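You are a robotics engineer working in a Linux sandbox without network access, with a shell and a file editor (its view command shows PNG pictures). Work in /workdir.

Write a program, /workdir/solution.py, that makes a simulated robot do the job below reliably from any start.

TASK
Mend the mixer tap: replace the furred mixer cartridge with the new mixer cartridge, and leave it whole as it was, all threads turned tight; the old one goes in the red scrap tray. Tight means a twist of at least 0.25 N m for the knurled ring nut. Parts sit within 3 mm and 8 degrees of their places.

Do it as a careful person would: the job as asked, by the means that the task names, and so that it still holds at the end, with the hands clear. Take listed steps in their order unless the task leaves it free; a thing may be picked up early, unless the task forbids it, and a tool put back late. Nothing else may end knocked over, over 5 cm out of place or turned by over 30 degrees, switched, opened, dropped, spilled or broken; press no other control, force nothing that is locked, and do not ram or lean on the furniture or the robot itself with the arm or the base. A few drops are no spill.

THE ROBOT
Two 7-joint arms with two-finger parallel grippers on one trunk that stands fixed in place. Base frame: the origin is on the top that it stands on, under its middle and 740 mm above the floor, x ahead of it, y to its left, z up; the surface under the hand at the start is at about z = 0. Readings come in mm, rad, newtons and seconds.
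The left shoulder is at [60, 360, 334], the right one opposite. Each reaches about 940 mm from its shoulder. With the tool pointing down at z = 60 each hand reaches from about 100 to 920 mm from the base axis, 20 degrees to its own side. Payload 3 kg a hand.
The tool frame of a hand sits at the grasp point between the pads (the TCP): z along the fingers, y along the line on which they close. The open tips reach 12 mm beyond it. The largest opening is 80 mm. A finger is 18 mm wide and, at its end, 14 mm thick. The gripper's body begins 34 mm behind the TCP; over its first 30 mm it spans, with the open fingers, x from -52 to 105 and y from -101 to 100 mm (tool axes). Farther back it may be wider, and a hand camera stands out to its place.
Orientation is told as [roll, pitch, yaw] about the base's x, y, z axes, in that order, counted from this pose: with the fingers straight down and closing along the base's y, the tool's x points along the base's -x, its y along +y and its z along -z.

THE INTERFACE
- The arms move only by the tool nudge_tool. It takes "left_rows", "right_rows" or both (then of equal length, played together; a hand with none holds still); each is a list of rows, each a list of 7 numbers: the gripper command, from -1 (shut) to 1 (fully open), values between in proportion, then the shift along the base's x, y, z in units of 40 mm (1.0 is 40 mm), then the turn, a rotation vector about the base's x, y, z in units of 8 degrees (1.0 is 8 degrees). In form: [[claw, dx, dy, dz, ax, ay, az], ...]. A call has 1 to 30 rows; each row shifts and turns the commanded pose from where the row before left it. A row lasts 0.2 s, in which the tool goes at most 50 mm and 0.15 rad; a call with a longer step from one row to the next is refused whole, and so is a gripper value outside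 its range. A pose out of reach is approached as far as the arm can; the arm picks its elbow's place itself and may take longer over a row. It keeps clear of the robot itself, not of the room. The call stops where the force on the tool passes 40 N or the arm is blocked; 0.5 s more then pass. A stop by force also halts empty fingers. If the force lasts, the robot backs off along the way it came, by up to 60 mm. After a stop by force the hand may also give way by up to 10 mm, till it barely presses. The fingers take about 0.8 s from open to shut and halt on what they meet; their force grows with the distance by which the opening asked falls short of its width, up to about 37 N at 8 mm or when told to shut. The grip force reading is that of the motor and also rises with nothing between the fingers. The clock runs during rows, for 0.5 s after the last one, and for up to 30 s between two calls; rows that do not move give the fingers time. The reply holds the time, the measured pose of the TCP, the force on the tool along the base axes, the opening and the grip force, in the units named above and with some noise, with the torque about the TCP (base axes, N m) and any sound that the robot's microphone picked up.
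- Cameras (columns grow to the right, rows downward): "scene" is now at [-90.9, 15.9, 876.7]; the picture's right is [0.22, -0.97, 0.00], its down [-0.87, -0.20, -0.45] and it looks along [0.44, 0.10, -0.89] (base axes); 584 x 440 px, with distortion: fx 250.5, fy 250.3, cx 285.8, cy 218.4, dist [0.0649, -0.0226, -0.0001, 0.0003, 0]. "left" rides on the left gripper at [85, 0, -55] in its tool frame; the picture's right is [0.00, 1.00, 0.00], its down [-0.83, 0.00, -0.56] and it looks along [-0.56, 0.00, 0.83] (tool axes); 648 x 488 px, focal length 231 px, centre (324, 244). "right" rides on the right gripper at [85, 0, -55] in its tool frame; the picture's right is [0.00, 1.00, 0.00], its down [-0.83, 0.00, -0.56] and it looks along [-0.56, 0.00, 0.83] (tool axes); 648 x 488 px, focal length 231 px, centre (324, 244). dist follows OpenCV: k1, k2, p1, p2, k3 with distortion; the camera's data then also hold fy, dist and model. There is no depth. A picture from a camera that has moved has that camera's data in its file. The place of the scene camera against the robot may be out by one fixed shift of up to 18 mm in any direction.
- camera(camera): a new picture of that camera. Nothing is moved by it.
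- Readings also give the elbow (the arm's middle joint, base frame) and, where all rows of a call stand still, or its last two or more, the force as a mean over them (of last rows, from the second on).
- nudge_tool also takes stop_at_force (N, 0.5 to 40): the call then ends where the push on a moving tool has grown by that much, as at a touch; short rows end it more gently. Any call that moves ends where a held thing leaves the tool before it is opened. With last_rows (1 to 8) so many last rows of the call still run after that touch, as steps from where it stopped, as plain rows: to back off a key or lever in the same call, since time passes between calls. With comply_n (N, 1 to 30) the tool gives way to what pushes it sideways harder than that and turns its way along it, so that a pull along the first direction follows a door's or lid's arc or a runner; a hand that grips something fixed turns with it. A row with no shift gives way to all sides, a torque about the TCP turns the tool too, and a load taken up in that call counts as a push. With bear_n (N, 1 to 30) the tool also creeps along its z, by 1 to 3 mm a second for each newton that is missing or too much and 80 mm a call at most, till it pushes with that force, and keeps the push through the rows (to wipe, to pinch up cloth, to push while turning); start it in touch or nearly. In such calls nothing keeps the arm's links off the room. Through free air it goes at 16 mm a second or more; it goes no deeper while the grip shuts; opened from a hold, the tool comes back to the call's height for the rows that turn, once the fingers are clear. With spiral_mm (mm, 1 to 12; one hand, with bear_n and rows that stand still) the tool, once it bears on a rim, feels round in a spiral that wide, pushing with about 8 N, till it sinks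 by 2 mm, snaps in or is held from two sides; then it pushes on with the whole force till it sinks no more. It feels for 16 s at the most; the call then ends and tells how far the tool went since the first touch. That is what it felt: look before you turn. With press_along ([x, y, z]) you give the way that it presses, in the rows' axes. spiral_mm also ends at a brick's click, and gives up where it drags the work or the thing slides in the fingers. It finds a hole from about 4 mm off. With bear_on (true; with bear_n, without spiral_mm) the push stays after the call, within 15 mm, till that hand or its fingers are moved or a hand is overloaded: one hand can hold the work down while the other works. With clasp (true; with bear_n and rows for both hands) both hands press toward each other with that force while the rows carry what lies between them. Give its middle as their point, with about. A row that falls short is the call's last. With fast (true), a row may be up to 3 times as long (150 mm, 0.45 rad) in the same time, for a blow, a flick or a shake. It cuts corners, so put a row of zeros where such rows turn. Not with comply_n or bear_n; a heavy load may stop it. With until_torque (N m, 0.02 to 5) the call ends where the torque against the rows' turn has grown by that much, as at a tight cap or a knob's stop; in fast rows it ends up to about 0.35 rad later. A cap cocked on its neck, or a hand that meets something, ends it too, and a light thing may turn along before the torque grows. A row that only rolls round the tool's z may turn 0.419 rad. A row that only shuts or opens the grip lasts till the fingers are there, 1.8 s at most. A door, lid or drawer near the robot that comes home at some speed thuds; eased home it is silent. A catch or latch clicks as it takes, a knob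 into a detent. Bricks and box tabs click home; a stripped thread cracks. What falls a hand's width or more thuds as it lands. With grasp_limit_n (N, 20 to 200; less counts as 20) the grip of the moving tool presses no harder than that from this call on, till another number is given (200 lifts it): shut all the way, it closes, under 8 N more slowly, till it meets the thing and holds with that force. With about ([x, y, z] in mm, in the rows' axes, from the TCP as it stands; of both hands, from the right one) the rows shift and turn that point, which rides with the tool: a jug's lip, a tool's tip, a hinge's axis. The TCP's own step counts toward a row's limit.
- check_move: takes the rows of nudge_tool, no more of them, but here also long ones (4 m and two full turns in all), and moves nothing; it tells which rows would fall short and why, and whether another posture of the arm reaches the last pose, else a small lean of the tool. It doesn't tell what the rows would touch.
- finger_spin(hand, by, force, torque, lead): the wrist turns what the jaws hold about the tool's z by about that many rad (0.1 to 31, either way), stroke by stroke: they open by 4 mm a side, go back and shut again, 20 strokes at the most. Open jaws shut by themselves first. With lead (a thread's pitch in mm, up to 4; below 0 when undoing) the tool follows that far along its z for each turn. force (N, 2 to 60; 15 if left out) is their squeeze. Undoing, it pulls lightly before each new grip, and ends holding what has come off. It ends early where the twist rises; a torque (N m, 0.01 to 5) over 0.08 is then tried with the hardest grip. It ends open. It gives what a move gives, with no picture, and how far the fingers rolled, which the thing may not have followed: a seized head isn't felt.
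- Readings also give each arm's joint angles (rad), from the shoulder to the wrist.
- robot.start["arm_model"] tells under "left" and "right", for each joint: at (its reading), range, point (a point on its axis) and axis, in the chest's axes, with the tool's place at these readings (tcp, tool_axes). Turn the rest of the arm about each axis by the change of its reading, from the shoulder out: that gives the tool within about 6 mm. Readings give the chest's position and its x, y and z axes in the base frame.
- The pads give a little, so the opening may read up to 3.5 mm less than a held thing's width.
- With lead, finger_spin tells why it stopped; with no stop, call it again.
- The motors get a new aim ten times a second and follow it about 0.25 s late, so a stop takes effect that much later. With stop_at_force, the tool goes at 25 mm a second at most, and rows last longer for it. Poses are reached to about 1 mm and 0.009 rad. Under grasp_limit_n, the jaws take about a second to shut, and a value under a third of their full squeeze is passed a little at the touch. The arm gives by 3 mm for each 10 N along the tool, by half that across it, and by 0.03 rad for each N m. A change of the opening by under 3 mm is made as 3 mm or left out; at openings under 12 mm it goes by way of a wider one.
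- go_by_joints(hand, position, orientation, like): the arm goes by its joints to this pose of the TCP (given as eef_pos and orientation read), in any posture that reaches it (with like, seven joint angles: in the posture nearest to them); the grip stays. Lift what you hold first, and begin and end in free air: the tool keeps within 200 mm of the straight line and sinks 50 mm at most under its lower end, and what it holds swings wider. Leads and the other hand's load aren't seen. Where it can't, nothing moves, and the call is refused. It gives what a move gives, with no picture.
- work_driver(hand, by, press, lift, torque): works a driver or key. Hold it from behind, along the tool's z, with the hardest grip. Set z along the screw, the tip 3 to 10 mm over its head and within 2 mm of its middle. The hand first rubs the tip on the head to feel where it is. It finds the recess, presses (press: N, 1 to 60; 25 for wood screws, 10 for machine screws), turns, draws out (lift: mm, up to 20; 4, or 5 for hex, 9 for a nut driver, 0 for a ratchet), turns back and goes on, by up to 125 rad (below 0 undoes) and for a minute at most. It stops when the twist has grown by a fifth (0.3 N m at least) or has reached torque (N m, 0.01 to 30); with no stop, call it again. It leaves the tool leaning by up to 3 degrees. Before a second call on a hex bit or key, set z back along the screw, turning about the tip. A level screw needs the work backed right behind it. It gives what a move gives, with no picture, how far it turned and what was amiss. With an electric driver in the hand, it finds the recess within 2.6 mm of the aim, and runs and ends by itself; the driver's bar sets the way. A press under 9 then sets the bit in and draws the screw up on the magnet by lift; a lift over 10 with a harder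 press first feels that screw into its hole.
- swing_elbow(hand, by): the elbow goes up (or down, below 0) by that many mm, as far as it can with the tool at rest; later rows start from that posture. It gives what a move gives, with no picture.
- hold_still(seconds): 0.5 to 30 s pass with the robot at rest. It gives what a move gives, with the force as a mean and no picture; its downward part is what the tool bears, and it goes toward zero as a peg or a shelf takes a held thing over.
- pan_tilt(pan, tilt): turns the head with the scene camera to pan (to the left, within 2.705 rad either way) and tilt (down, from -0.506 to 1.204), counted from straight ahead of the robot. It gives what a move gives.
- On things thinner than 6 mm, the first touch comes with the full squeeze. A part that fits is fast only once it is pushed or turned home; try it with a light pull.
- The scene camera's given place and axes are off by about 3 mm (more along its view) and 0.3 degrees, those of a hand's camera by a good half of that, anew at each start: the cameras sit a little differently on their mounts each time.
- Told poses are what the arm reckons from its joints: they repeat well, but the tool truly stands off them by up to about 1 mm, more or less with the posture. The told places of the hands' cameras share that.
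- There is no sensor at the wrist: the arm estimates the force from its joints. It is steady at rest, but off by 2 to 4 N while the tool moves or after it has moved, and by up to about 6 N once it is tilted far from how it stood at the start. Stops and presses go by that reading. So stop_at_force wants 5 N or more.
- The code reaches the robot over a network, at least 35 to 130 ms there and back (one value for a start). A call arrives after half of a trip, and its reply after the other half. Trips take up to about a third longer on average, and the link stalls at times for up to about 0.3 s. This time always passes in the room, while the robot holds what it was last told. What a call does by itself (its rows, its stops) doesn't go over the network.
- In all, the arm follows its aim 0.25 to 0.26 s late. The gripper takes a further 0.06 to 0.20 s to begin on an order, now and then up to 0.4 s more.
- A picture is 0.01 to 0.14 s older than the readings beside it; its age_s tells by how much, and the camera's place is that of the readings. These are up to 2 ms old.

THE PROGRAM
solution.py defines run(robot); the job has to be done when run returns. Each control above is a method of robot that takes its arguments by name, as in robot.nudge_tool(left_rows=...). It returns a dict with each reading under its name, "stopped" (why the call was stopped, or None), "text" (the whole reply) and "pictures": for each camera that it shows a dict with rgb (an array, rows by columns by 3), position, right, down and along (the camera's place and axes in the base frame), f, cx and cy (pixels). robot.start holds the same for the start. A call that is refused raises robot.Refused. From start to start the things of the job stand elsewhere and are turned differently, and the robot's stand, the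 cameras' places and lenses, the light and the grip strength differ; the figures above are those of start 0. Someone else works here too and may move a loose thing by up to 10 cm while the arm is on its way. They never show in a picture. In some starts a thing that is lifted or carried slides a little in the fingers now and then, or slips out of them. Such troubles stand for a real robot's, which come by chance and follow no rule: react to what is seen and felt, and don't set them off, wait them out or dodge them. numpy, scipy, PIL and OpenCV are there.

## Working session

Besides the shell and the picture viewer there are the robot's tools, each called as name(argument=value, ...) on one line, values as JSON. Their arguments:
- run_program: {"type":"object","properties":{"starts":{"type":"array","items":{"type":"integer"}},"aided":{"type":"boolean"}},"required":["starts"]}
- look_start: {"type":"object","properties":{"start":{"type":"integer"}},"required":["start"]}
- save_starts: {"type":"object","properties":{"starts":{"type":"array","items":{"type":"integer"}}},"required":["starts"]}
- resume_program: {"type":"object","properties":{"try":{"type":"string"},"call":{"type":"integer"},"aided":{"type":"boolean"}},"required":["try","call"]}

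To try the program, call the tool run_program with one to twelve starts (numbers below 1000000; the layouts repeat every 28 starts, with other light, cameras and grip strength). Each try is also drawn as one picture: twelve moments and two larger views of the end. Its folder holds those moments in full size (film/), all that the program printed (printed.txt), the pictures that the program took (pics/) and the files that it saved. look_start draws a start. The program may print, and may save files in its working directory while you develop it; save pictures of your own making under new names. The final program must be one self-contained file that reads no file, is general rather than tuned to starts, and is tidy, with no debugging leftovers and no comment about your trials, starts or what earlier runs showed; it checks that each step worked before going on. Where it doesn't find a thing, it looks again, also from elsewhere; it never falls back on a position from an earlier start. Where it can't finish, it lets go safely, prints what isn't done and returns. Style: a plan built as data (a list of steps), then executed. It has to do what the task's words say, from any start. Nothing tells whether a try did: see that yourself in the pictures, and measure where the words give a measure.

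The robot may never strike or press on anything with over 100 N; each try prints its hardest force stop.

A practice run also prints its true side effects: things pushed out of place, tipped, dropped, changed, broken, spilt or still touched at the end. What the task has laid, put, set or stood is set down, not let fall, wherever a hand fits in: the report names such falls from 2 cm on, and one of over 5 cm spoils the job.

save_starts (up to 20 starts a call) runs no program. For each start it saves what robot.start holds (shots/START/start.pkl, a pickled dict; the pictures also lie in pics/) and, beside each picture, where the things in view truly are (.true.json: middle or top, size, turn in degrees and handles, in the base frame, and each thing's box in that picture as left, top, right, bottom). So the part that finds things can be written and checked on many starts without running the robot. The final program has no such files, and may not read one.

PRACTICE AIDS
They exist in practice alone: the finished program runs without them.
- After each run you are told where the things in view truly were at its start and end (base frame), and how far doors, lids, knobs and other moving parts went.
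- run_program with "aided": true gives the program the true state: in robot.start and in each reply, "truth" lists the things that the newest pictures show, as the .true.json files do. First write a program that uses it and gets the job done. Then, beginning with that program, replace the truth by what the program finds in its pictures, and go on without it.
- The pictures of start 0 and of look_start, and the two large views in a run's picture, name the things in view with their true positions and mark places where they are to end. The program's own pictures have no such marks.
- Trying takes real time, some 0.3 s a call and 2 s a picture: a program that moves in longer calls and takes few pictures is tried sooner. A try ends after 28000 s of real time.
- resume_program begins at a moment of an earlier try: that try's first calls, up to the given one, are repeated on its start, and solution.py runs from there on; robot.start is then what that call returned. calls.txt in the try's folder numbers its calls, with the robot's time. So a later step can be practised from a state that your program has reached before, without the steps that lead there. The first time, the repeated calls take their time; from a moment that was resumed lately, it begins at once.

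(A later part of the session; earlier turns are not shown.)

```bash
cd /workdir && cat src/b1_things.py src/b2_vision.py
```

```text
# --------------------------------------------------------------------------------- things
# An edge is a row of four vectors: a point, the tangent and the normals of its two faces.

def unit(angle, slope=0.0):
    angle = np.asarray(angle, float)
    return np.stack([np.cos(angle) * np.cos(slope), np.sin(angle) * np.cos(slope),
                     np.sin(slope) + 0 * angle], -1)


def circle(radius, z, count=12, centre=(0, 0)):
    return radius * unit(np.arange(count) * 2 * np.pi / count) + (*centre, z)


def rim(radius, z, slopes=(0, 90), centre=(0, 0)):
    """A level circular edge between two faces whose normals have these slopes."""
    count = int(10 + 2.2 * radius)
    angles = np.arange(count) * 2 * np.pi / count
    return np.stack([circle(radius, z, count, centre), unit(angles + np.pi / 2)]
                    + [unit(angles, slope * DEG) for slope in slopes], 1)


def ridge(start, end, normals, spacing=2.5):
    """A straight edge."""
    along = np.subtract(end, start)
    count = int(np.linalg.norm(along) / spacing) + 1
    points = start + along * (np.arange(count)[:, None] + 0.5) / count
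    return np.array([[point, along / np.linalg.norm(along), *normals] for point in points])


def square(half, z, slopes=(0, 90), corner=0.5, spacing=2.5):
    """The level edges of a square, without its corners."""
    side = ridge((half, corner - half, z), (half, half - corner, z),
                 [unit(0, slope * DEG) for slope in slopes], spacing)
    return np.concatenate([side @ spin(2, k * np.pi / 2).T for k in range(4)])


def wall(radius, low, high):
    """A cylinder's side: it shows an edge only where it is seen grazingly."""
    return np.concatenate([
        ridge(radius * unit(angle) + (0, 0, low), radius * unit(angle) + (0, 0, high),
              unit([angle - 6 * DEG, angle + 6 * DEG]), 3.5)
        for angle in np.arange(0, 360, 12) * DEG])


def post(half, low, high):
    """The upright edges of a square bar."""
    corner = ridge((half, half, low), (half, half, high), unit([0, np.pi / 2]))
    return np.concatenate([corner @ spin(2, k * np.pi / 2).T for k in range(4)])


def slab(centre, half, rounding, spacing=4.0):
    """The outline of a level slab whose upper and lower edges are rounded."""
    edges, core = [], np.subtract(half, rounding)
    for slope in np.arange(-82.5, 90, 15) * DEG:
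        for angle in np.arange(4) * np.pi / 2:
            middle = centre + core * (unit(angle) + (0, 0, np.sign(slope))) + rounding * unit(angle, slope)
            reach = (core - 2) * unit(angle + np.pi / 2)
            normals = [unit(angle, slope + side * 7.5 * DEG) for side in (-1, 1)]
            edges.append(ridge(middle - reach, middle + reach, normals, spacing))
    return np.concatenate(edges)


def handle_edges():
    edges = slab((43, 0, 17.8), (40, 10.9, 3.4), 1.8, 2.5) @ spin(1, -10 * DEG).T
    return edges[edges[:, 0, 0] > 25]


def grid(xs, ys, z):
    return np.array([(x, y, z) for x in xs for y in ys], float)


def on_leaflet(*places):
    """Points of the leaflet's face, given across from its middle and up from its lower edge."""
    return np.array([(95 - up * np.sin(30 * DEG), across, up * np.cos(30 * DEG))
                     for across, up in places])


@dataclass
class Thing:
    """What a thing takes up and looks like."""
    blocks: list
    spots: list  # (colour, points); 'no' before a colour means any other
    edges: list = ()
    period: float = 2 * np.pi  # the turn after which it looks the same; 0 if it is round
    colour: str = None  # if given, only borders of this colour count as its edges
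    grain: float = 5.0  # the step in which it is searched for

    def __post_init__(self):
        self.edges = np.concatenate(self.edges) if self.edges else None


@dataclass(kw_only=True)
class Part(Thing):
    """A part of the tap: also how it is held and how it goes on."""
    balls: list
    top: float  # its height on its axis
    width: float  # between the fingers
    grip_height: float
    waist: tuple  # the height and width at which it is taken from the side
    sides: tuple = tuple(range(0, 360, 20))  # where the hand's camera may be, in degrees
    seat: float  # the height of its underside on the tap
    mouth: float  # the same where it first meets the tap
    push: float  # the force that takes it home


STEM_EDGES = [square(4.9, 79, spacing=1.5), post(4.9, 54, 78)]
CARTRIDGE = dict(
    blocks=[column(20, 42), column(8, 79)], balls=beads((0, 0, 16), (0, 0, 40), 23, 2),
    edges=STEM_EDGES + [rim(17.3, 0.7, (0, -90)), wall(17.5, 3, 35), rim(16.9, 38.1),
                        rim(12.2, 38.1, (0, -90)), wall(12, 40, 51), rim(12.1, 52.1)],
    period=np.pi / 2, top=79, width=9.6, grip_height=67, waist=(51, 23.8), sides=(0, 90, 180, 270),
    seat=75, mouth=105, push=6)
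LUG_ROOT = np.array([(17.5, y, z) for y in (-1, 1) for z in (27, 29, 31)])
STACK = ('old cartridge', 'nut', 'shroud', 'ring', 'lever')  # the parts on the tap, from below
ON_STEM = ('ring', 'lever')  # those with a square hole
THINGS = {
    'tap': Thing(
        [block((10, 0, 7), (75, 75, 7)), column(28, 105), block((70, 0, 65), (50, 17, 18))],
        spots=[('green', grid(range(-55, 80, 22), (-64, -48), 14)),
               ('green', grid(range(-55, 80, 22), (48, 64), 14)),
               ('no green', np.concatenate([grid(range(-55, 80, 26), (-88, 88), 7),
                                            grid((-78, 98), range(-60, 61, 24), 7)])),
               ('no green', grid(range(40, 81, 10), (-6, 6), 75)),
               ('no table', grid(range(85, 116, 10), (-6, 6), 75))],
        edges=[slab((10, 0, 7), (75, 75, 7), 3)], colour='green', grain=14),
    'scrap tray': Thing(
        [block(62 * unit(k * np.pi / 2) + (0, 0, 15), ((3, 65, 15), (65, 3, 15))[k % 2]) for k in range(4)],
        spots=[('red', square(55, 25, spacing=20)[:, 0]), ('red', circle(25, 4)),
               ('no red', square(78, 30, spacing=20)[:, 0])],
        edges=[square(65, 29, (-5, 75), corner=14, spacing=3)], period=np.pi / 2, colour='red', grain=16),
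    'leaflet': Thing(
        [block((19, 0, 132), (3, 210, 153), pitch=-30 * DEG),
         block((-76, 0, 120), (3, 210, 122), pitch=9 * DEG), block((-10, 0, 60), (50, 210, 60))],
        spots=[('green', on_leaflet((-160, 172), (-125, 183), (48, 40), (75, 52), (138, 92),
                                    (160, 93), (185, 92), (138, 42), (160, 41), (185, 42))),
               ('red', on_leaflet((-153, 77), (-117, 128))),
               ('brass', on_leaflet((35, 203), (65, 203))),
               ('white', on_leaflet((30, 290), (100, 290), (170, 290), (-185, 230), (-118, 225),
                                    (-80, 215), (-12, 215), (112, 225), (115, 170), (-190, 85),
                                    (-118, 80), (-15, 80), (15, 120), (88, 110), (150, 15)))],
        grain=20),
    'old cartridge': Part(
        spots=[('no table', np.concatenate([circle(10, z, 6) for z in (8, 25, 42)]))], **CARTRIDGE),
    'new cartridge': Part(
        spots=[('blue', np.concatenate([circle(11, z, 6) for z in (5, 12, 19)])),
               ('no blue', circle(32, 18)), ('no blue', circle(3, 74))], **CARTRIDGE),
    'nut': Part(
        [column(25, 18)], balls=[(0, 0, 12, 26)],
        spots=[('brass', circle(19, 17.5)), ('no brass', circle(38, 9))],
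        edges=[rim(23.9, 17.5), rim(13.15, 17.5, (180, 90)), rim(24.1, 0.5, (0, -90)),
               wall(24.3, 2, 15)],
        period=0, top=17.5, width=48.2, grip_height=18, waist=(9, 48.2), seat=99, mouth=114, push=4),
    'shroud': Part(
        [column(28, 31)], balls=[(0, 0, 16, 31)], spots=[],
        edges=[rim(27.4, 31), rim(13.4, 31, (180, 90)), rim(27.5, 0.5, (0, -90)), wall(27.5, 2, 29)],
        period=0, top=31, width=54.6, grip_height=29, waist=(16, 54.6), seat=93, mouth=117, push=22),
    'ring': Part(
        [column(12, 10)], balls=[(0, 0, 5, 14)],
        spots=[('red', circle(9.5, 10)), ('no red', circle(21, 5))],
        edges=[rim(11.9, 10), square(5.3, 10, (180, 90), spacing=1.5), rim(11.9, 0, (0, -90)),
               wall(12, 1, 9)],
        period=np.pi / 2, grain=4, top=10, width=22.8, grip_height=13, waist=(5, 22.8), seat=127, mouth=154, push=22),
    'lever': Part(
        [column(24, 30), block((50, 0, 26), (30, 11, 10))],
        balls=[(0, 0, 15, 27), (45, 0, 23, 14), (70, 0, 29, 14)],
        spots=[('no table', grid(range(30, 76, 9), (-5, 5), 28))],
        edges=[rim(21, 27.8, (45, 90)), rim(24, 24.8, (0, 45)), wall(24, 2, 23), handle_edges(),
               rim(23.8, 0.3, (0, -90))] + [rim(2.8, 27.8, centre=(-4, y)) for y in (-8, 8)],
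        top=28, width=47.6, grip_height=17, waist=(6, 47.6),
        sides=(0, 20, 38, 142, 160, 180, 200, 218, 322, 340),
        seat=132, mouth=154, push=10),
}


# --------------------------------------------------------------------------------- vision

def ramp(values, low, high):
    return np.clip((values - low) / (high - low), 0, 1)


class View:
    """One picture with its camera's pose, as maps of colours and edges."""

    def __init__(self, picture, mount, arms=(), whites=None):
        self.arms = arms  # blocks that stand for the arms in the picture
        self.told = pose(*picture['position'])
        self.told[:3, :3] = np.column_stack([picture[key] for key in ('right', 'down', 'along')])
        self.frame = self.told @ mount
        self.focal = np.array([picture['f'], picture.get('fy', picture['f'])])
        self.centre = np.array([picture['cx'], picture['cy']]) - 0.5
        self.distortion = picture.get('dist')
        self.light = np.log(np.asarray(picture['rgb'], np.float32) + 8)
        self.size = np.array(self.light.shape[1::-1])
        self.glare = np.median(picture['rgb'], -1) > 248
        # The robot's own white shell sets the white balance: the palm fills a hand picture's foot.
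        shell = (self.light[-20:].reshape(-1, 3) if whites is None
                 else self.sample(self.light, self.project(whites)))
        self.light -= np.median(shell, 0)
        self.cache = {}

    def project(self, points, frame=None):
        frame = self.frame if frame is None else frame
        local = (points - frame[:3, 3]) @ frame[:3, :3]
        flat = np.clip(local[..., :2] / np.maximum(local[..., 2:], 1e-3), -30, 30)
        if self.distortion is not None:
            k1, k2, p1, p2, k3 = self.distortion
            x, y = flat[..., :1], flat[..., 1:]
            r2 = np.minimum(x * x + y * y, 2.5)
            flat = (flat * (1 + r2 * (k1 + r2 * (k2 + r2 * k3)) + 2 * (p1 * y + p2 * x))
                    + r2 * (p2, p1))
        return flat * self.focal + self.centre

    def shows(self, pixels):
        return ((pixels > 1) & (pixels < self.size - 2)).all(-1)

    def sample(self, image, pixels):
        columns, rows = np.moveaxis(np.clip(np.rint(pixels), 0, self.size - 1).astype(int), -1, 0)
        return image[rows, columns]

    def smooth_sample(self, image, pixels):
        return map_coordinates(image, np.moveaxis(pixels[..., ::-1], -1, 0), order=1, mode='nearest')

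    def in_sight(self, points, blocks):
        """Which points are in the picture and not behind one of the blocks."""
        hidden = np.zeros(self.glare.shape, np.uint8)
        for frame, half, radius in blocks:
            corners = carry(frame, (np.array(list(np.ndindex(2, 2, 2))) * 2 - 1) * (half + radius))
            cv2.fillConvexPoly(hidden, cv2.convexHull(self.project(corners).astype(np.int32)), 1)
        pixels = self.project(points)
        return self.shows(pixels) & (self.sample(hidden, pixels) == 0)

    def has(self, colour, points):
        return self.sample(self.layer(colour), self.project(points))

    def layer(self, name, blur=0.0):
        """A map of how much each pixel has a colour, or (complex) of the edges' directions."""
        if (name, blur) not in self.cache:
            if blur:
                sharp = self.layer(name)
                channels = sharp.view(np.float32).reshape(*sharp.shape, -1)
                blurred = cv2.GaussianBlur(channels, (0, 0), blur)
                self.cache[name, blur] = blurred.view(sharp.dtype).reshape(sharp.shape)
            else:
                self.cache[name, blur] = self.edge_map() if name == 'edges' else self.colour(name)
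        return self.cache[name, blur]

    def colour(self, name):
        if name.startswith('no '):
            return 1 - self.layer(name[3:])
        red, green, blue = np.moveaxis(cv2.GaussianBlur(self.light, (0, 0), 0.7), -1, 0)
        warm, cold = red - green, blue - green
        return {
            'green': ramp(-warm, 0.08, 0.16) * ramp(-cold, -0.08, 0.02),
            'red': ramp(warm, 0.25, 0.45) * ramp(cold, -0.5, -0.35) * ramp(-cold, -0.35, -0.2),
            'blue': ramp(cold, 0.2, 0.4) * ramp(-warm, 0.0, 0.12),
            'brass': ramp(-cold, 0.3, 0.5) * ramp(-warm, -0.6, -0.45),
            'white': ramp(-np.hypot(warm, cold), -0.13, -0.07) * ramp(green, -0.7, -0.4),
            'table': np.maximum(ramp(-np.hypot(warm - 0.05, cold + 0.14), -0.12, -0.08)
                                * ramp(green, -1.0, -0.7), self.glare),
        }[name].astype(np.float32)

    def edge_map(self):
        soft = cv2.GaussianBlur(self.light, (0, 0), 0.8)
        slope = (cv2.Sobel(soft, -1, 1, 0) + 1j * cv2.Sobel(soft, -1, 0, 1)) / 8
        strength = (np.abs(slope) ** 2).mean(-1)
        return ((slope ** 2).mean(-1) / (strength + 0.02 ** 2)).astype(np.complex64)

    def outline(self, edges, place):
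        """The points of a thing's edges that face the camera, their pixels and pixel normals."""
        eye = carry(np.linalg.inv(place), self.frame[:3, 3]) - edges[:, 0]
        first, second = ((edges[:, k] * eye).sum(1) > 0 for k in (2, 3))
        sharp = (edges[:, 2] * edges[:, 3]).sum(1) < 0.9
        edges = edges[(first != second) | (first & sharp)]
        pixels = self.project(carry(place, edges[:, 0]))
        along = self.project(carry(place, edges[:, 0] + edges[:, 1])) - pixels
        normals = along[:, ::-1] * (1, -1) / (np.linalg.norm(along, axis=1, keepdims=True) + 1e-9)
        shown = self.shows(pixels)
        return edges[shown], pixels[shown], normals[shown]

    def edge_matches(self, edges, place, reach, inside=None):
        """Where, within `reach` pixels across each edge, the picture has an edge; and how clear."""
        edges, pixels, normals = self.outline(edges, place)
        offsets = np.arange(-reach - 1, reach + 1.1, 0.5)
        probes = pixels[:, None] + offsets[:, None] * normals[:, None]
        sideways = (normals[:, ::-1] * (1, -1))[:, None]
        profile = np.stack([np.mean([self.smooth_sample(channel, probes + k * sideways)
                                     for k in (-1, 0, 1)], 0)
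                            for channel in np.moveaxis(np.exp(self.light / 2), -1, 0)], -1)
        rise = np.linalg.norm(profile[:, 2:] - profile[:, :-2], axis=-1)
        rise /= profile[:, 1:-1].mean((1, 2))[:, None]
        offsets, probes = offsets[1:-1], probes[:, 1:-1]
        appeal = rise * np.exp(-(offsets / (1.5 * reach)) ** 2)
        if inside:
            before, after = (self.smooth_sample(self.layer(inside), probes + k * normals[:, None])
                             for k in (-3, 3))
            appeal *= np.abs(before - after) > 0.6
        appeal[:, 1:-1] *= (rise[:, 1:-1] >= rise[:, 2:]) & (rise[:, 1:-1] > rise[:, :-2])
        rows, best = np.arange(len(edges)), appeal[:, 1:-1].argmax(1) + 1
        low, peak, high = (rise[rows, best + k] for k in (-1, 0, 1))
        shift = offsets[best] + 0.25 * np.clip((high - low) / (2 * peak - low - high + 1e-9), -1, 1)
        clear = ramp(appeal[rows, best], 0.02, 0.07)
        return edges[:, 0], pixels + shift[:, None] * normals, normals, clear


def fit_edges(views, edges, place, freedom, reaches=(5, 3, 2, 1.5), inside=None, mount=None):
    """Move a thing's pose till its edges lie on those of the pictures.

    `freedom` is how far each shift and turn in base axes may be off; `mount` is the same
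    for the camera's seat, which is then corrected too. Returns the pose, the camera's correction
    and the share of the edges that were found.
    """
    spread = np.r_[freedom, np.zeros(6) if mount is None else mount]
    free, values = spread > 0, np.zeros(12)

    def misses(guess, matches):
        values[free] = guess * spread[free]
        moved, seat = stepped(place, values[:6]), twisted(values[6:])
        return np.concatenate([
            ((view.project(carry(moved, points), frame @ seat) - found) * normals).sum(1)
            for view, frame, (points, found, normals, _) in zip(views, frames, matches)])

    frames, guess = [view.frame for view in views], np.zeros(free.sum())
    for reach in reaches:
        matches = [view.edge_matches(edges, stepped(place, values[:6]), reach, inside)
                   for view in views]
        clear = np.concatenate([match[3] for match in matches])
        if clear.sum() < 8:
            return place, np.eye(4), 0.0
        scale = reach / 4

        def residuals(trial):
            miss = misses(trial, matches) / scale
            return np.r_[np.sign(miss) * np.sqrt(clear * np.log1p(miss ** 2)), trial]

        guess = least_squares(residuals, guess, max_nfev=12).x
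        miss = misses(guess, matches)
        for view, frame in zip(views, frames):
            view.frame = frame @ twisted(values[6:])
    return stepped(place, values[:6]), twisted(values[6:]), np.mean(clear * (np.abs(miss) < 0.8))


def best_fit(views, edges, starts, freedom, reaches=(5, 3, 2, 1.5), inside=None):
    """Fit from several starting poses, the first being the likeliest; return pose and quality."""
    fits = [fit_edges(views, edges, start, freedom, reaches, inside) for start in starts]
    return max(enumerate(fits), key=lambda item: item[1][2] + 0.03 * (item[0] == 0))[1][::2]


def likeness(view, thing, base, guesses, step, outline):
    """How well a thing matches a picture at each guess (x, y, heading); 1 is perfect."""
    def pixels_of(points):
        points = carry(base, points)
        turned = (points[:, 0] + 1j * points[:, 1]) * np.exp(1j * guesses[:, 2:])
        return view.project(np.stack([turned.real + guesses[:, :1], turned.imag + guesses[:, 1:2],
                                      points[:, 2] + 0 * turned.real], -1))

    depth = view.frame[2, 3] * 1.2
    blur = round(0.35 * step * view.focal[0] / depth, 1)
    scores = []
    for colour, points in thing.spots:
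        pixels = pixels_of(points)
        scores.append((view.sample(view.layer(colour, blur), pixels) * view.shows(pixels)).mean(1))
    if outline is not None:
        pixels = pixels_of(outline[:, 0])
        along = (pixels_of(outline[:, 0] + outline[:, 1]) - pixels) @ (1, 1j)
        direction = -np.conj(along) ** 2 / (np.abs(along) ** 2 + 1e-9)
        match = (view.sample(view.layer('edges', blur), pixels) * direction).real
        scores += [np.maximum((match * view.shows(pixels)).mean(1) * 1.5, 0)] * 2
    return np.prod(np.add(scores, 0.05) / 1.05, 0) ** (1 / len(scores))


def search(views, thing, near, extent, sweep, edges=False, allowed=None):
    """The pose at which a thing best matches the pictures, and how well it does.

    It is looked for within a square round the pose `near`, and turned by up to `sweep` either way.
    """
    size = max(np.linalg.norm(half[:2]) + radius + np.linalg.norm(frame[:2, 3])
               for frame, half, radius in thing.blocks)
    step = thing.grain * (1 if edges or thing.grain > 10 else 2)
    turn = min(2 * step / size, 0.5) if sweep else 0.0
    span = np.arange(-extent, extent + step / 2, step)
    headings = np.arange(turn / 2 - sweep, sweep, turn) if turn else [0.0]
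    guesses = np.stack(np.meshgrid(near[0, 3] + span, near[1, 3] + span, headings), -1).reshape(-1, 3)
    if allowed is not None:
        guesses = guesses[allowed(guesses[:, :2])]
    base, outline = pose(*-near[:2, 3]) @ near, None
    if edges:
        outline = thing.edges[(thing.edges[:, 2:] @ base[2, :3]).max(1) > 0.5]
        outline = outline[::len(outline) // 50 + 1]
    moves = np.unique((np.array(list(np.ndindex(3, 3, 3))) - 1) * (1, 1, turn > 0), axis=0)
    for _ in range(4):
        scores = np.concatenate([
            np.mean([likeness(view, thing, base, chunk, step, outline) for view in views], 0)
            for chunk in np.array_split(guesses, len(guesses) // 20000 + 1)])
        order = np.argsort(-scores)[:150]
        (x, y, heading), score = guesses[order[0]], scores[order[0]]
        step, turn = step / 2, turn / 2
        guesses = (guesses[order, None] + moves * (step, step, turn)).reshape(-1, 3)
        guesses = np.unique(guesses.round(4), axis=0)
    return pose(x, y, 0, heading) @ base, score
```

```bash
cd /workdir && cat src/d_bench.py src/e_fitter.py
```

```text
# ---------------------------------------------------------------------- keeping track of things

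CELL = 10.0
CELLS = np.stack(np.meshgrid(np.arange(-500, 900, CELL), np.arange(-750, 750, CELL), 0,
                             indexing='ij'), -1)[:, :, 0]
WHITE_SHELL = np.array([(60.0, y, z) for y in (-360, 360) for z in range(120, 321, 40)])
LOOKOUTS = [('right', pose(620, -150, 480)), ('left', pose(620, 150, 480)),
            ('right', pose(380, -100, 480, np.pi)), ('left', pose(380, 100, 480, np.pi)),
            ('right', pose(250, -100, 520, -0.5)), ('left', pose(250, 100, 520, 0.5))]
LEAST_LIKENESS, LEAST_FIT = 0.66, 0.35
CAMERA, CAMERA_AXIS = np.array([85.0, 0, -55]), np.array([-0.56, 0, 0.83])  # in the tool's frame
MOUNT_PLAY = (2, 2, 2, 0.004, 0.004, 0.004)


class Bench(Rig):
    """The rig with its cameras: where things are, and which parts are on the tap."""

    def __init__(self, robot):
        super().__init__(robot)
        self.mounts = {camera: np.eye(4) for camera in ('scene', *HANDS)}
        self.mounted, self.lug_seen = [], False
        self.table_top = self.bare = self.scene = None

    def look(self, camera):
        picture = self.robot.camera(camera=camera)['pictures'][camera]
        arms = [block(centre, (0, 0, 0), 0.85 * radius) for hand in HANDS if hand != camera
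                for centres, radii in [arm_balls(hand, self.joints(hand))]
                for centre, radius in zip(centres[0], radii)]
        return View(picture, self.mounts[camera], arms, WHITE_SHELL if camera == 'scene' else None)

    def overview(self):
        """A picture from the head with both arms out of the way."""
        for hand in HANDS + HANDS:
            self.rest(hand)
        self.call('pan_tilt', pan=0.0, tilt=1.204)
        return self.look('scene')

    def lookouts(self):
        """Pictures from the hands, one place high over the table after the other."""
        for hand, place in LOOKOUTS:
            options = [(hand, grasp(0, side * DEG), -abs(side) / 2) for side in (0, -30, 30)]
            try:
                self.approach(self.stances(place, options, 20), place)
            except Failure:
                continue
            yield self.look(hand)

    def map_table(self, view):
        """Note the table top's outline and how far its bare part reaches round each cell."""
        bare = (view.has('table', CELLS) > 0.5) & view.in_sight(CELLS, view.arms)
        bare = cv2.morphologyEx(bare.astype(np.uint8), cv2.MORPH_CLOSE, np.ones((2, 2)))
        bare = cv2.morphologyEx(bare, cv2.MORPH_OPEN, np.ones((5, 5)))
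        patches = cv2.connectedComponents(bare)[1]
        bare &= np.isin(patches, patches[np.linalg.norm(CELLS, axis=-1) < 650])
        if not bare.any():
            raise Failure('the table is not to be seen')
        outline = cv2.convexHull(cv2.findNonZero(bare))
        self.table_top = cv2.dilate(cv2.fillConvexPoly(np.zeros_like(bare), outline, 1), np.ones((9, 9)))
        self.bare = cv2.distanceTransform(bare, cv2.DIST_L2, 5) * CELL

    @staticmethod
    def cells(table, points):
        index = np.rint((points[:, :2] - CELLS[0, 0, :2]) / CELL).astype(int)
        return table[tuple(np.clip(index, 0, np.array(table.shape) - 1).T)]

    def spot(self, name, view):
        """Look for a thing all over the table; tell whether it was found."""
        thing = THINGS[name]
        place, score = search([view], thing, pose(200, 0, 4 * isinstance(thing, Part)), 640,
                              0 if isinstance(thing, Part) else thing.period / 2,
                              allowed=lambda points: self.cells(self.table_top, points) > 0)
        if score > LEAST_LIKENESS:
            self.put_at(name, place)
        return score > LEAST_LIKENESS

    def gauge_head(self):
        """Correct what the head camera has told by how far it was out about the tap's plate."""
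        view, told = self.scene
        shift = pose(*(self.at['tap'] @ pose(10) - told.get('tap', pose(1e3)) @ pose(10))[:2, 3])
        if apart(shift, pose()) < 30:
            self.mounts['scene'] = np.linalg.inv(view.told) @ shift @ view.frame
            view.frame = shift @ view.frame
            self.map_table(view)
            self.at.update({name: shift @ place for name, place in told.items() if name != 'tap'})

    def put_at(self, name, place):
        """Note a thing's pose; the tap takes its parts along."""
        if name == 'tap':
            for part in self.mounted:
                self.at[part] = place @ np.linalg.inv(self.at['tap']) @ self.at[part]
        self.at[name] = place

    def sight(self, name, views, extent=130):
        """Measure a thing anew from a hand's pictures; tell how far it was from where it should be."""
        thing, believed = THINGS[name], self.at[name]
        starts, reaches = [believed], (7, 4, 2, 1.5)
        if extent:
            sweep = np.pi / 4 if name == 'tap' else thing.period / 2
            place = search(views, thing, believed, extent, sweep, edges=not thing.colour)[0]
            starts.append(place)
            reaches = (16,) * bool(thing.colour) + reaches
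        if name == 'lever':
            starts += [turned(starts[-1], turn * DEG) for turn in (-4, 4)]
        freedom = (5, 5, 0, 0, 0, 0.15 * (thing.period > 0 or tilt_of(believed) > 0.5))
        place, quality = best_fit(views, thing.edges, starts, freedom, reaches, thing.colour)
        if quality < LEAST_FIT:
            self.astray[name] = believed
            raise Failure(f'the {name} is not to be seen')
        self.put_at(name, place)
        moved = max(apart(place, believed), 30 * abs(difference(believed, place)[5]))
        if name == 'new cartridge' and self.lug_seen and moved > 10:
            self.lug_seen = False
            raise Failure(f'the {name} has been moved')
        return moved

    def sight_held(self, view):
        """Measure how the held part sits in the fingers; it may have slid down or sagged."""
        part, tool, lever = THINGS[self.held], self.tool(self.holder), self.held == 'lever'
        starts = [raised(tool @ self.in_hand, -slide) @ pose(heading=turn * DEG)
                  for slide in (0, 4, 8, 12) for turn in (0, -4, 4)[:1 + 2 * lever]]
        freedom = (1.5, 1.5, 3, 0.04 * lever, 0.04 * lever, 0.08 * (self.held in ON_STEM))
        place, quality = best_fit([view], part.edges, starts, freedom, (6, 4, 2, 1.5))
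        if quality > LEAST_FIT:
            self.in_hand = np.linalg.inv(tool) @ place

    def sight_stem(self, view):
        """Measure how the cartridge's stem is turned in the tap."""
        name = self.mounted[0]
        place, _, quality = fit_edges([view], np.concatenate(STEM_EDGES), self.at[name],
                                      (1, 1, 1, 0, 0, 0.08), (3, 2, 1.5))
        if quality > LEAST_FIT:
            self.at[name] = self.at[name] @ pose(
                heading=heading_of(place) - heading_of(self.at[name]))

    def look_round(self, hand, limit=56 * DEG):
        """Pictures with the hand turned about the upright as far as it goes, either way."""
        start = self.tool(hand)
        ends = self.sweep(hand, self.joints(hand), limit, (), self.joints(OTHER[hand]))[0]
        views = []
        for angle in (*ends, 0):
            self.move(hand, turned(start, angle))
            views.append(self.look(hand))
        return views

    def view_from(self, place, worth):
        """Take a picture of a place with a hand's camera, from a point of which `worth` thinks well."""
        options = []
        for azimuth, (out, up), aside, lean in product(
                np.arange(12) * 30 * DEG, ((100, 190), (160, 180)), (0, -40, 40), (0, -25, 25)):
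            eye, hold = out * unit(azimuth) + (0, 0, up), grasp(0, azimuth + aside * DEG, lean * DEG)
            hold[:3, 3] = eye - hold[:3, :3] @ CAMERA
            aim = hold[:3, :3] @ CAMERA_AXIS @ ((0, 0, 30) - eye) / np.linalg.norm(eye - (0, 0, 30))
            if aim > 0.88 and hold[2, 3] > 110 and (bonus := worth(eye)) > 0:
                options += [(hand, hold, bonus + 100 * (aim - 1) - abs(lean) / 2) for hand in HANDS]
        return self.look(self.approach(self.stances(place, options, 10), place).hand)

    def find_lug(self):
        """Look at the new cartridge from several sides, and turn its pose so the lug is in front."""
        if self.lug_seen:
            return
        name, views, signs = 'new cartridge', [], np.full(4, np.nan)
        sides = [pose(heading=quarter * np.pi / 2) for quarter in range(4)]

        def faces(side, eye, least):
            ray = carry(np.linalg.inv(side), eye) - LUG_ROOT.mean(0)
            return ray[0] > least * np.linalg.norm(ray)

        for _ in range(5):
            unsure = [side for side, sign in zip(sides, signs) if not sign < 0.25]
            views.append(self.view_from(
                self.at[name], lambda eye: 30 * sum(faces(side, eye, 0.28) for side in unsure)))
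            if self.sight(name, views[-1:]) > 10:
                del views[:-1]
            for k, place in enumerate(self.at[name] @ sides):
                seen = [view.has('no blue', carry(place, LUG_ROOT)).mean() for view in views
                        if faces(place, view.frame[:3, 3], 0.2)]
                signs[k] = np.mean(seen) if seen else np.nan
            blank = signs < 0.25
            if np.sum(signs > 0.65) == 1 or blank.sum() == 3:
                self.at[name] = self.at[name] @ sides[np.argmax(np.nan_to_num(signs, nan=0.5))]
                self.lug_seen = True
                return
        raise Failure('the lug of the new cartridge is not to be seen')


# ------------------------------------------------------------------------------- handling

HOVER = 215.0  # the tool's height over the tap
RISE, LIFT = 110.0, 70.0  # how far the tool goes straight up from the table, empty and laden
LEANS = (0, -15, 15, -30, 30, -45, 45)


def grasps(name, leans=LEANS):
    """The ways to take a part from above, as options for a stance."""
    part = THINGS[name]
    holds = [(part.grip_height, side, 0) for side in part.sides]
    if 'cartridge' in name and any(leans):
        holds += [(part.waist[0], side, -20) for side in range(15, 360, 30)]
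    return [(hand, grasp(height + abs(lean) / 10, side * DEG, lean * DEG), bonus - abs(lean))
            for hand in HANDS for height, side, bonus in holds for lean in leans]


def open_width(name):
    return min(80.0, THINGS[name].waist[1] + 24)


def symmetries(name):
    """The turns that leave a part as it is, as spots; best is to put it back as it was."""
    count = {'nut': 6, 'shroud': 6, 'ring': 4}.get(name, 1)
    return [(pose(heading=2 * np.pi * k / count), -25 * (k > 0)) for k in range(count)]


def at_spots(spots, hand, hold):
    """Options for a stance that bring a part, held so, to one of several spots (pose, bonus)."""
    return [(hand, spot @ hold, bonus) for spot, bonus in spots]


def heights_of(name, place):
    return carry(place, THINGS[name].edges[:, 0])[:, 2]


class Fitter(Bench):
    """Taking parts and putting them down or on."""

    def __init__(self, robot):
        super().__init__(robot)
        self.hand = None  # the hand that works on the tap

    def seat(self, name):
        """Where a part belongs on the tap: those with a square hole follow the stem."""
        place = self.at['tap'] @ pose(z=THINGS[name].seat)
        if name in ON_STEM:
            place[:3, :3] = spin(2, heading_of(self.at[self.mounted[0]]))
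        return place

    def tap_stances(self, place, options, opening=80.0, keep=5):
        options = [option for option in options if option[0] == (self.hand or option[0])]
        rise = HOVER - (place @ options[0][1])[2, 3] if options else 0
        return self.stances(place, options, rise, ('tap', *self.mounted), opening, keep)

    def part_stances(self, name, place, options, keep=5):
        """Stances for a part at a place on the table or on the tap."""
        if place[2, 3] > 70:
            return self.tap_stances(place, options, open_width(name), keep)
        return self.stances(place, options, RISE, (name,), open_width(name), keep)

    def hover(self, name, place, stances):
        """Get over a thing and measure it, again if it has been moved; both are given as functions."""
        for _ in range(4):
            stance = self.approach(stances(), place())
            view = self.look(stance.hand)
            if self.held:
                self.sight_held(view)
            if self.sight(name, [view]) < 20:
                return stance, view
        raise Failure(f'the {name} does not stay in place')

    def line_up(self, hand, name, target, clear):
        """Bring the tool exactly over a target, given as a function, after a last look at a thing."""
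        self.move(hand, raised(target(), max(clear, self.tool(hand)[2, 3] - target()[2, 3])))
        if self.feel(hand, target()[2, 3] + clear, 9) > 3:
            raise Failure(f'something is in the way over the {name}')
        view = self.look(hand)
        if self.held:
            self.sight_held(view)
        if self.sight(name, [view], 0) > 6:
            raise Failure(f'the {name} has been moved')
        self.move(hand, raised(target(), clear), 0.4)

    def rise(self, hand, height):
        self.move(hand, raised(self.tool(hand), max(0, height - self.tool(hand)[2, 3])), 4)

    def shut_on(self, hand, name):
        self.grip(hand, 0)
        if np.abs(self.width(hand) - np.array([THINGS[name].width, THINGS[name].waist[1]])).min() > 2.5:
            raise Failure(f'the fingers have missed the {name}')

    def hold(self, hand, name, place):
        """Note that the fingers have a part; they centre it, and square a cartridge's stem up."""
        self.held, self.holder, self.held_width = name, hand, self.width(hand)
        self.in_hand = np.linalg.inv(self.tool(hand)) @ place
        self.in_hand[1, 3] -= carry(self.in_hand, np.array([0, 0, THINGS[name].waist[0]]))[1]
        if self.held_width < 15:
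            self.in_hand = self.in_hand @ pose(heading=wrap(
                np.arctan2(self.in_hand[1, 1], self.in_hand[1, 0]), np.pi / 2))
        self.at.pop(name, None)
        if name in self.mounted:
            self.mounted.remove(name)

    def let_go(self, place):
        name, self.held = self.held, None
        self.at[name] = place
        if place[2, 3] > 70:
            self.mounted.append(name)
        self.grip(self.holder, open_width(name))

    def pick_up(self, name, options):
        """Come down on a part, grip it and draw it straight up."""
        guide = 'tap' if name in self.mounted else name
        stance, _ = self.hover(guide, lambda: self.at[name],
                               lambda: self.part_stances(name, self.at[name], options))
        hand, low = stance.hand, self.aim[2, 3]
        self.opening[hand] = open_width(name)
        self.line_up(hand, guide, lambda: self.at[name] @ stance.hold,
                     heights_of(name, self.at[name]).max() - low + 20)
        if self.feel(hand, low, 9) > 2.5:
            raise Failure(f'the fingers do not get down beside the {name}')
        self.shut_on(hand, name)
        self.hold(hand, name, self.at[name])
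        away = low + (40 if guide == 'tap' else 15)
        if all(self.step(hand, (0, 0, away - self.tool(hand)[2, 3]), 4) for _ in range(2)):
            self.let_go(self.tool(hand) @ self.in_hand)
            raise Failure(f'the {name} does not come away')
        self.rise(hand, HOVER if guide == 'tap' else low + LIFT)

    def carried_to(self, spots):
        """Options for a stance that bring the held part to one of several spots."""
        return at_spots(spots, self.holder, np.linalg.inv(self.in_hand))

    def set_down(self, place):
        """Lower the held part, with the hand over its place, till it stands; let go and rise."""
        hand, target = self.holder, place @ np.linalg.inv(self.in_hand)
        self.move(hand, raised(target, 30))
        if abs(self.feel(hand, target[2, 3] - 7) - 12) > 11:
            raise Failure(f'the {self.held} does not come to stand where it should')
        self.let_go(place)
        self.rise(hand, target[2, 3] + RISE)

    def free_spots(self, also):
        """Places on the bare table for the held part, best first, each with its stance."""
        name, points = self.held, CELLS[::2, ::2].reshape(-1, 3)
        scrap = placed(self.at['scrap tray'], [column(45, 85)])
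        gap = block_gap(self.blocks() + scrap, points[:, None] + (0, 0, 15), np.zeros(1))
        room = np.minimum(self.cells(self.bare, points), gap)
        cost = np.linalg.norm(points - self.at['tap'][:3, 3], axis=1) / 10 - np.minimum(room, 75)
        balls, tried, found = np.array(THINGS[name].balls), room < 45, []
        for k in np.argsort(cost):
            if len(found) == 4:
                break
            if tried[k]:
                continue
            tried |= np.linalg.norm(points - points[k], axis=1) < 45
            place = pose(*points[k])
            spots = [(spot, 0) for spot in (pose(heading=n * 30 * DEG) for n in range(12)) if (
                self.cells(self.bare, carry(place @ spot, balls[:, :3])) > balls[:, 3] + 15).all()]
            for stance in self.stances(place, self.carried_to(spots), LIFT, (), open_width(name), 2):
                if also(place @ stance.hold @ self.in_hand):
                    found.append((cost[k] - stance.merit, place, stance))
                    break
        return [item[1:] for item in sorted(found, key=lambda item: item[0])]

    def park(self, also=lambda place: True):
        """Stand the held part on a bare spot of the table."""
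        name, hand = self.held, self.holder
        for place, stance in self.free_spots(also):
            self.approach([stance], place)
            place = place @ pose(heading=heading_of(stance.hold @ self.in_hand))
            view = self.look(hand)
            self.sight_held(view)
            around = carry(place, np.concatenate([circle(r, 0, 24) for r in (10, 25, 40)]))
            seen = view.in_sight(around, placed(self.tool(hand), [
                block(ball[:3], (0, 0, 0), ball[3]) for ball in self.load(hand)]))
            if (view.has('no table', around[seen]) > 0.5).sum() < 12:
                self.set_down(place)
                return self.sight(name, [self.look(hand)], 20)
        raise Failure(f'there is no room on the table for the {name}')

    def fetch(self, name, goal, spots):
        """Get a part into a hold in which it can go to its goal, by way of the table if need be."""
        if self.held and self.part_stances(name, goal, self.carried_to(spots), 1):
            return
        fitting = []

        def fits(place):
            return self.part_stances(name, place, fitting, 1)

        for leans in (LEANS[:1], LEANS[1:5])[:1 + ('cartridge' in name)]:
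            fitting += [(hand, hold, bonus + stance.merit / 2) for hand, hold, bonus in grasps(name, leans)
                        for stance in self.part_stances(name, goal, at_spots(spots, hand, hold), 1)]
            if not self.held and any(stance.merit > 0 for stance in fits(self.at[name])):
                break
        if not fitting:
            raise Failure(f'no arm can bring the {name} where it belongs')
        if not self.held and not fits(self.at[name]):
            self.pick_up(name, grasps(name))
        if self.held:
            self.park(fits)
        self.pick_up(name, fitting)

    def press(self, hand, force):
        """Push down till the force is reached, giving way to what pushes sideways."""
        for _ in range(25):
            felt = self.force(hand)
            if felt[2] >= force:
                return
            self.step(hand, (*np.clip(0.1 * felt[:2], -0.8, 0.8), -np.clip((force - felt[2]) / 5, 0.6, 1.5)))

    def height_held(self):
        return (self.tool(self.holder) @ self.in_hand)[2, 3]

    def wriggle(self, hand):
        """Turn a part that rests on a rim to and fro, till it sinks."""
        self.press(hand, 7)
        resting = self.height_held()
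        for turn in [2] * 4 + [-4] * 2 + [-2] * 4 + [4] * 2:
            self.step(hand, (0, 0, 0, 0, 0, turn * DEG))
            if self.height_held() < resting - 0.8:
                return

    def spiral(self, hand):
        """Let a part that rests on a rim feel round for the way in."""
        self.step(hand, np.zeros(3), bear_n=9, spiral_mm=3)

    def put_on(self, name, home):
        """Bring the held part over the tap, lower it on and push it down to a height."""
        part, hand, spots = THINGS[name], self.holder, symmetries(name)
        stance, view = self.hover('tap', lambda: self.seat(name), lambda: self.part_stances(
            name, self.seat(name), self.carried_to(spots)))
        self.in_hand = self.in_hand @ max((spot.T for spot, _ in spots),
                                          key=lambda spot: np.trace(stance.hold @ self.in_hand @ spot))
        if name in ON_STEM:
            self.sight_stem(view)
        self.line_up(hand, 'tap', lambda: self.seat(name) @ np.linalg.inv(self.in_hand),
                     part.mouth - part.seat + 5)
        bottom = self.tool(hand)[2, 3] - self.height_held() + home - 3
        self.feel(hand, bottom)
        for coax in (self.wriggle, self.spiral, self.wriggle):
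            if self.height_held() > home + 4:
                coax(hand)
                self.feel(hand, bottom)
        if self.height_held() < home + 6:
            self.press(hand, part.push)
        if self.height_held() > home + 3:
            raise Failure(f'the {name} does not go on')

    def check_on_tap(self, name, home):
        """Look whether a part sits on the tap at the height that it should."""
        self.rise(self.hand, HOVER - 25)
        view = self.look(self.hand)
        self.sight('tap', [view], 0)
        seen, quality = best_fit([view], THINGS[name].edges, [raised(self.at[name], up) for up in (0, 6, 12)],
                                 (0.4, 0.4, 4, 0, 0, 0.1))
        self.rise(self.hand, HOVER)
        if quality < LEAST_FIT or abs(seen[2, 3] - home) > 3.5:
            raise Failure(f'the {name} does not sit in its place')
```

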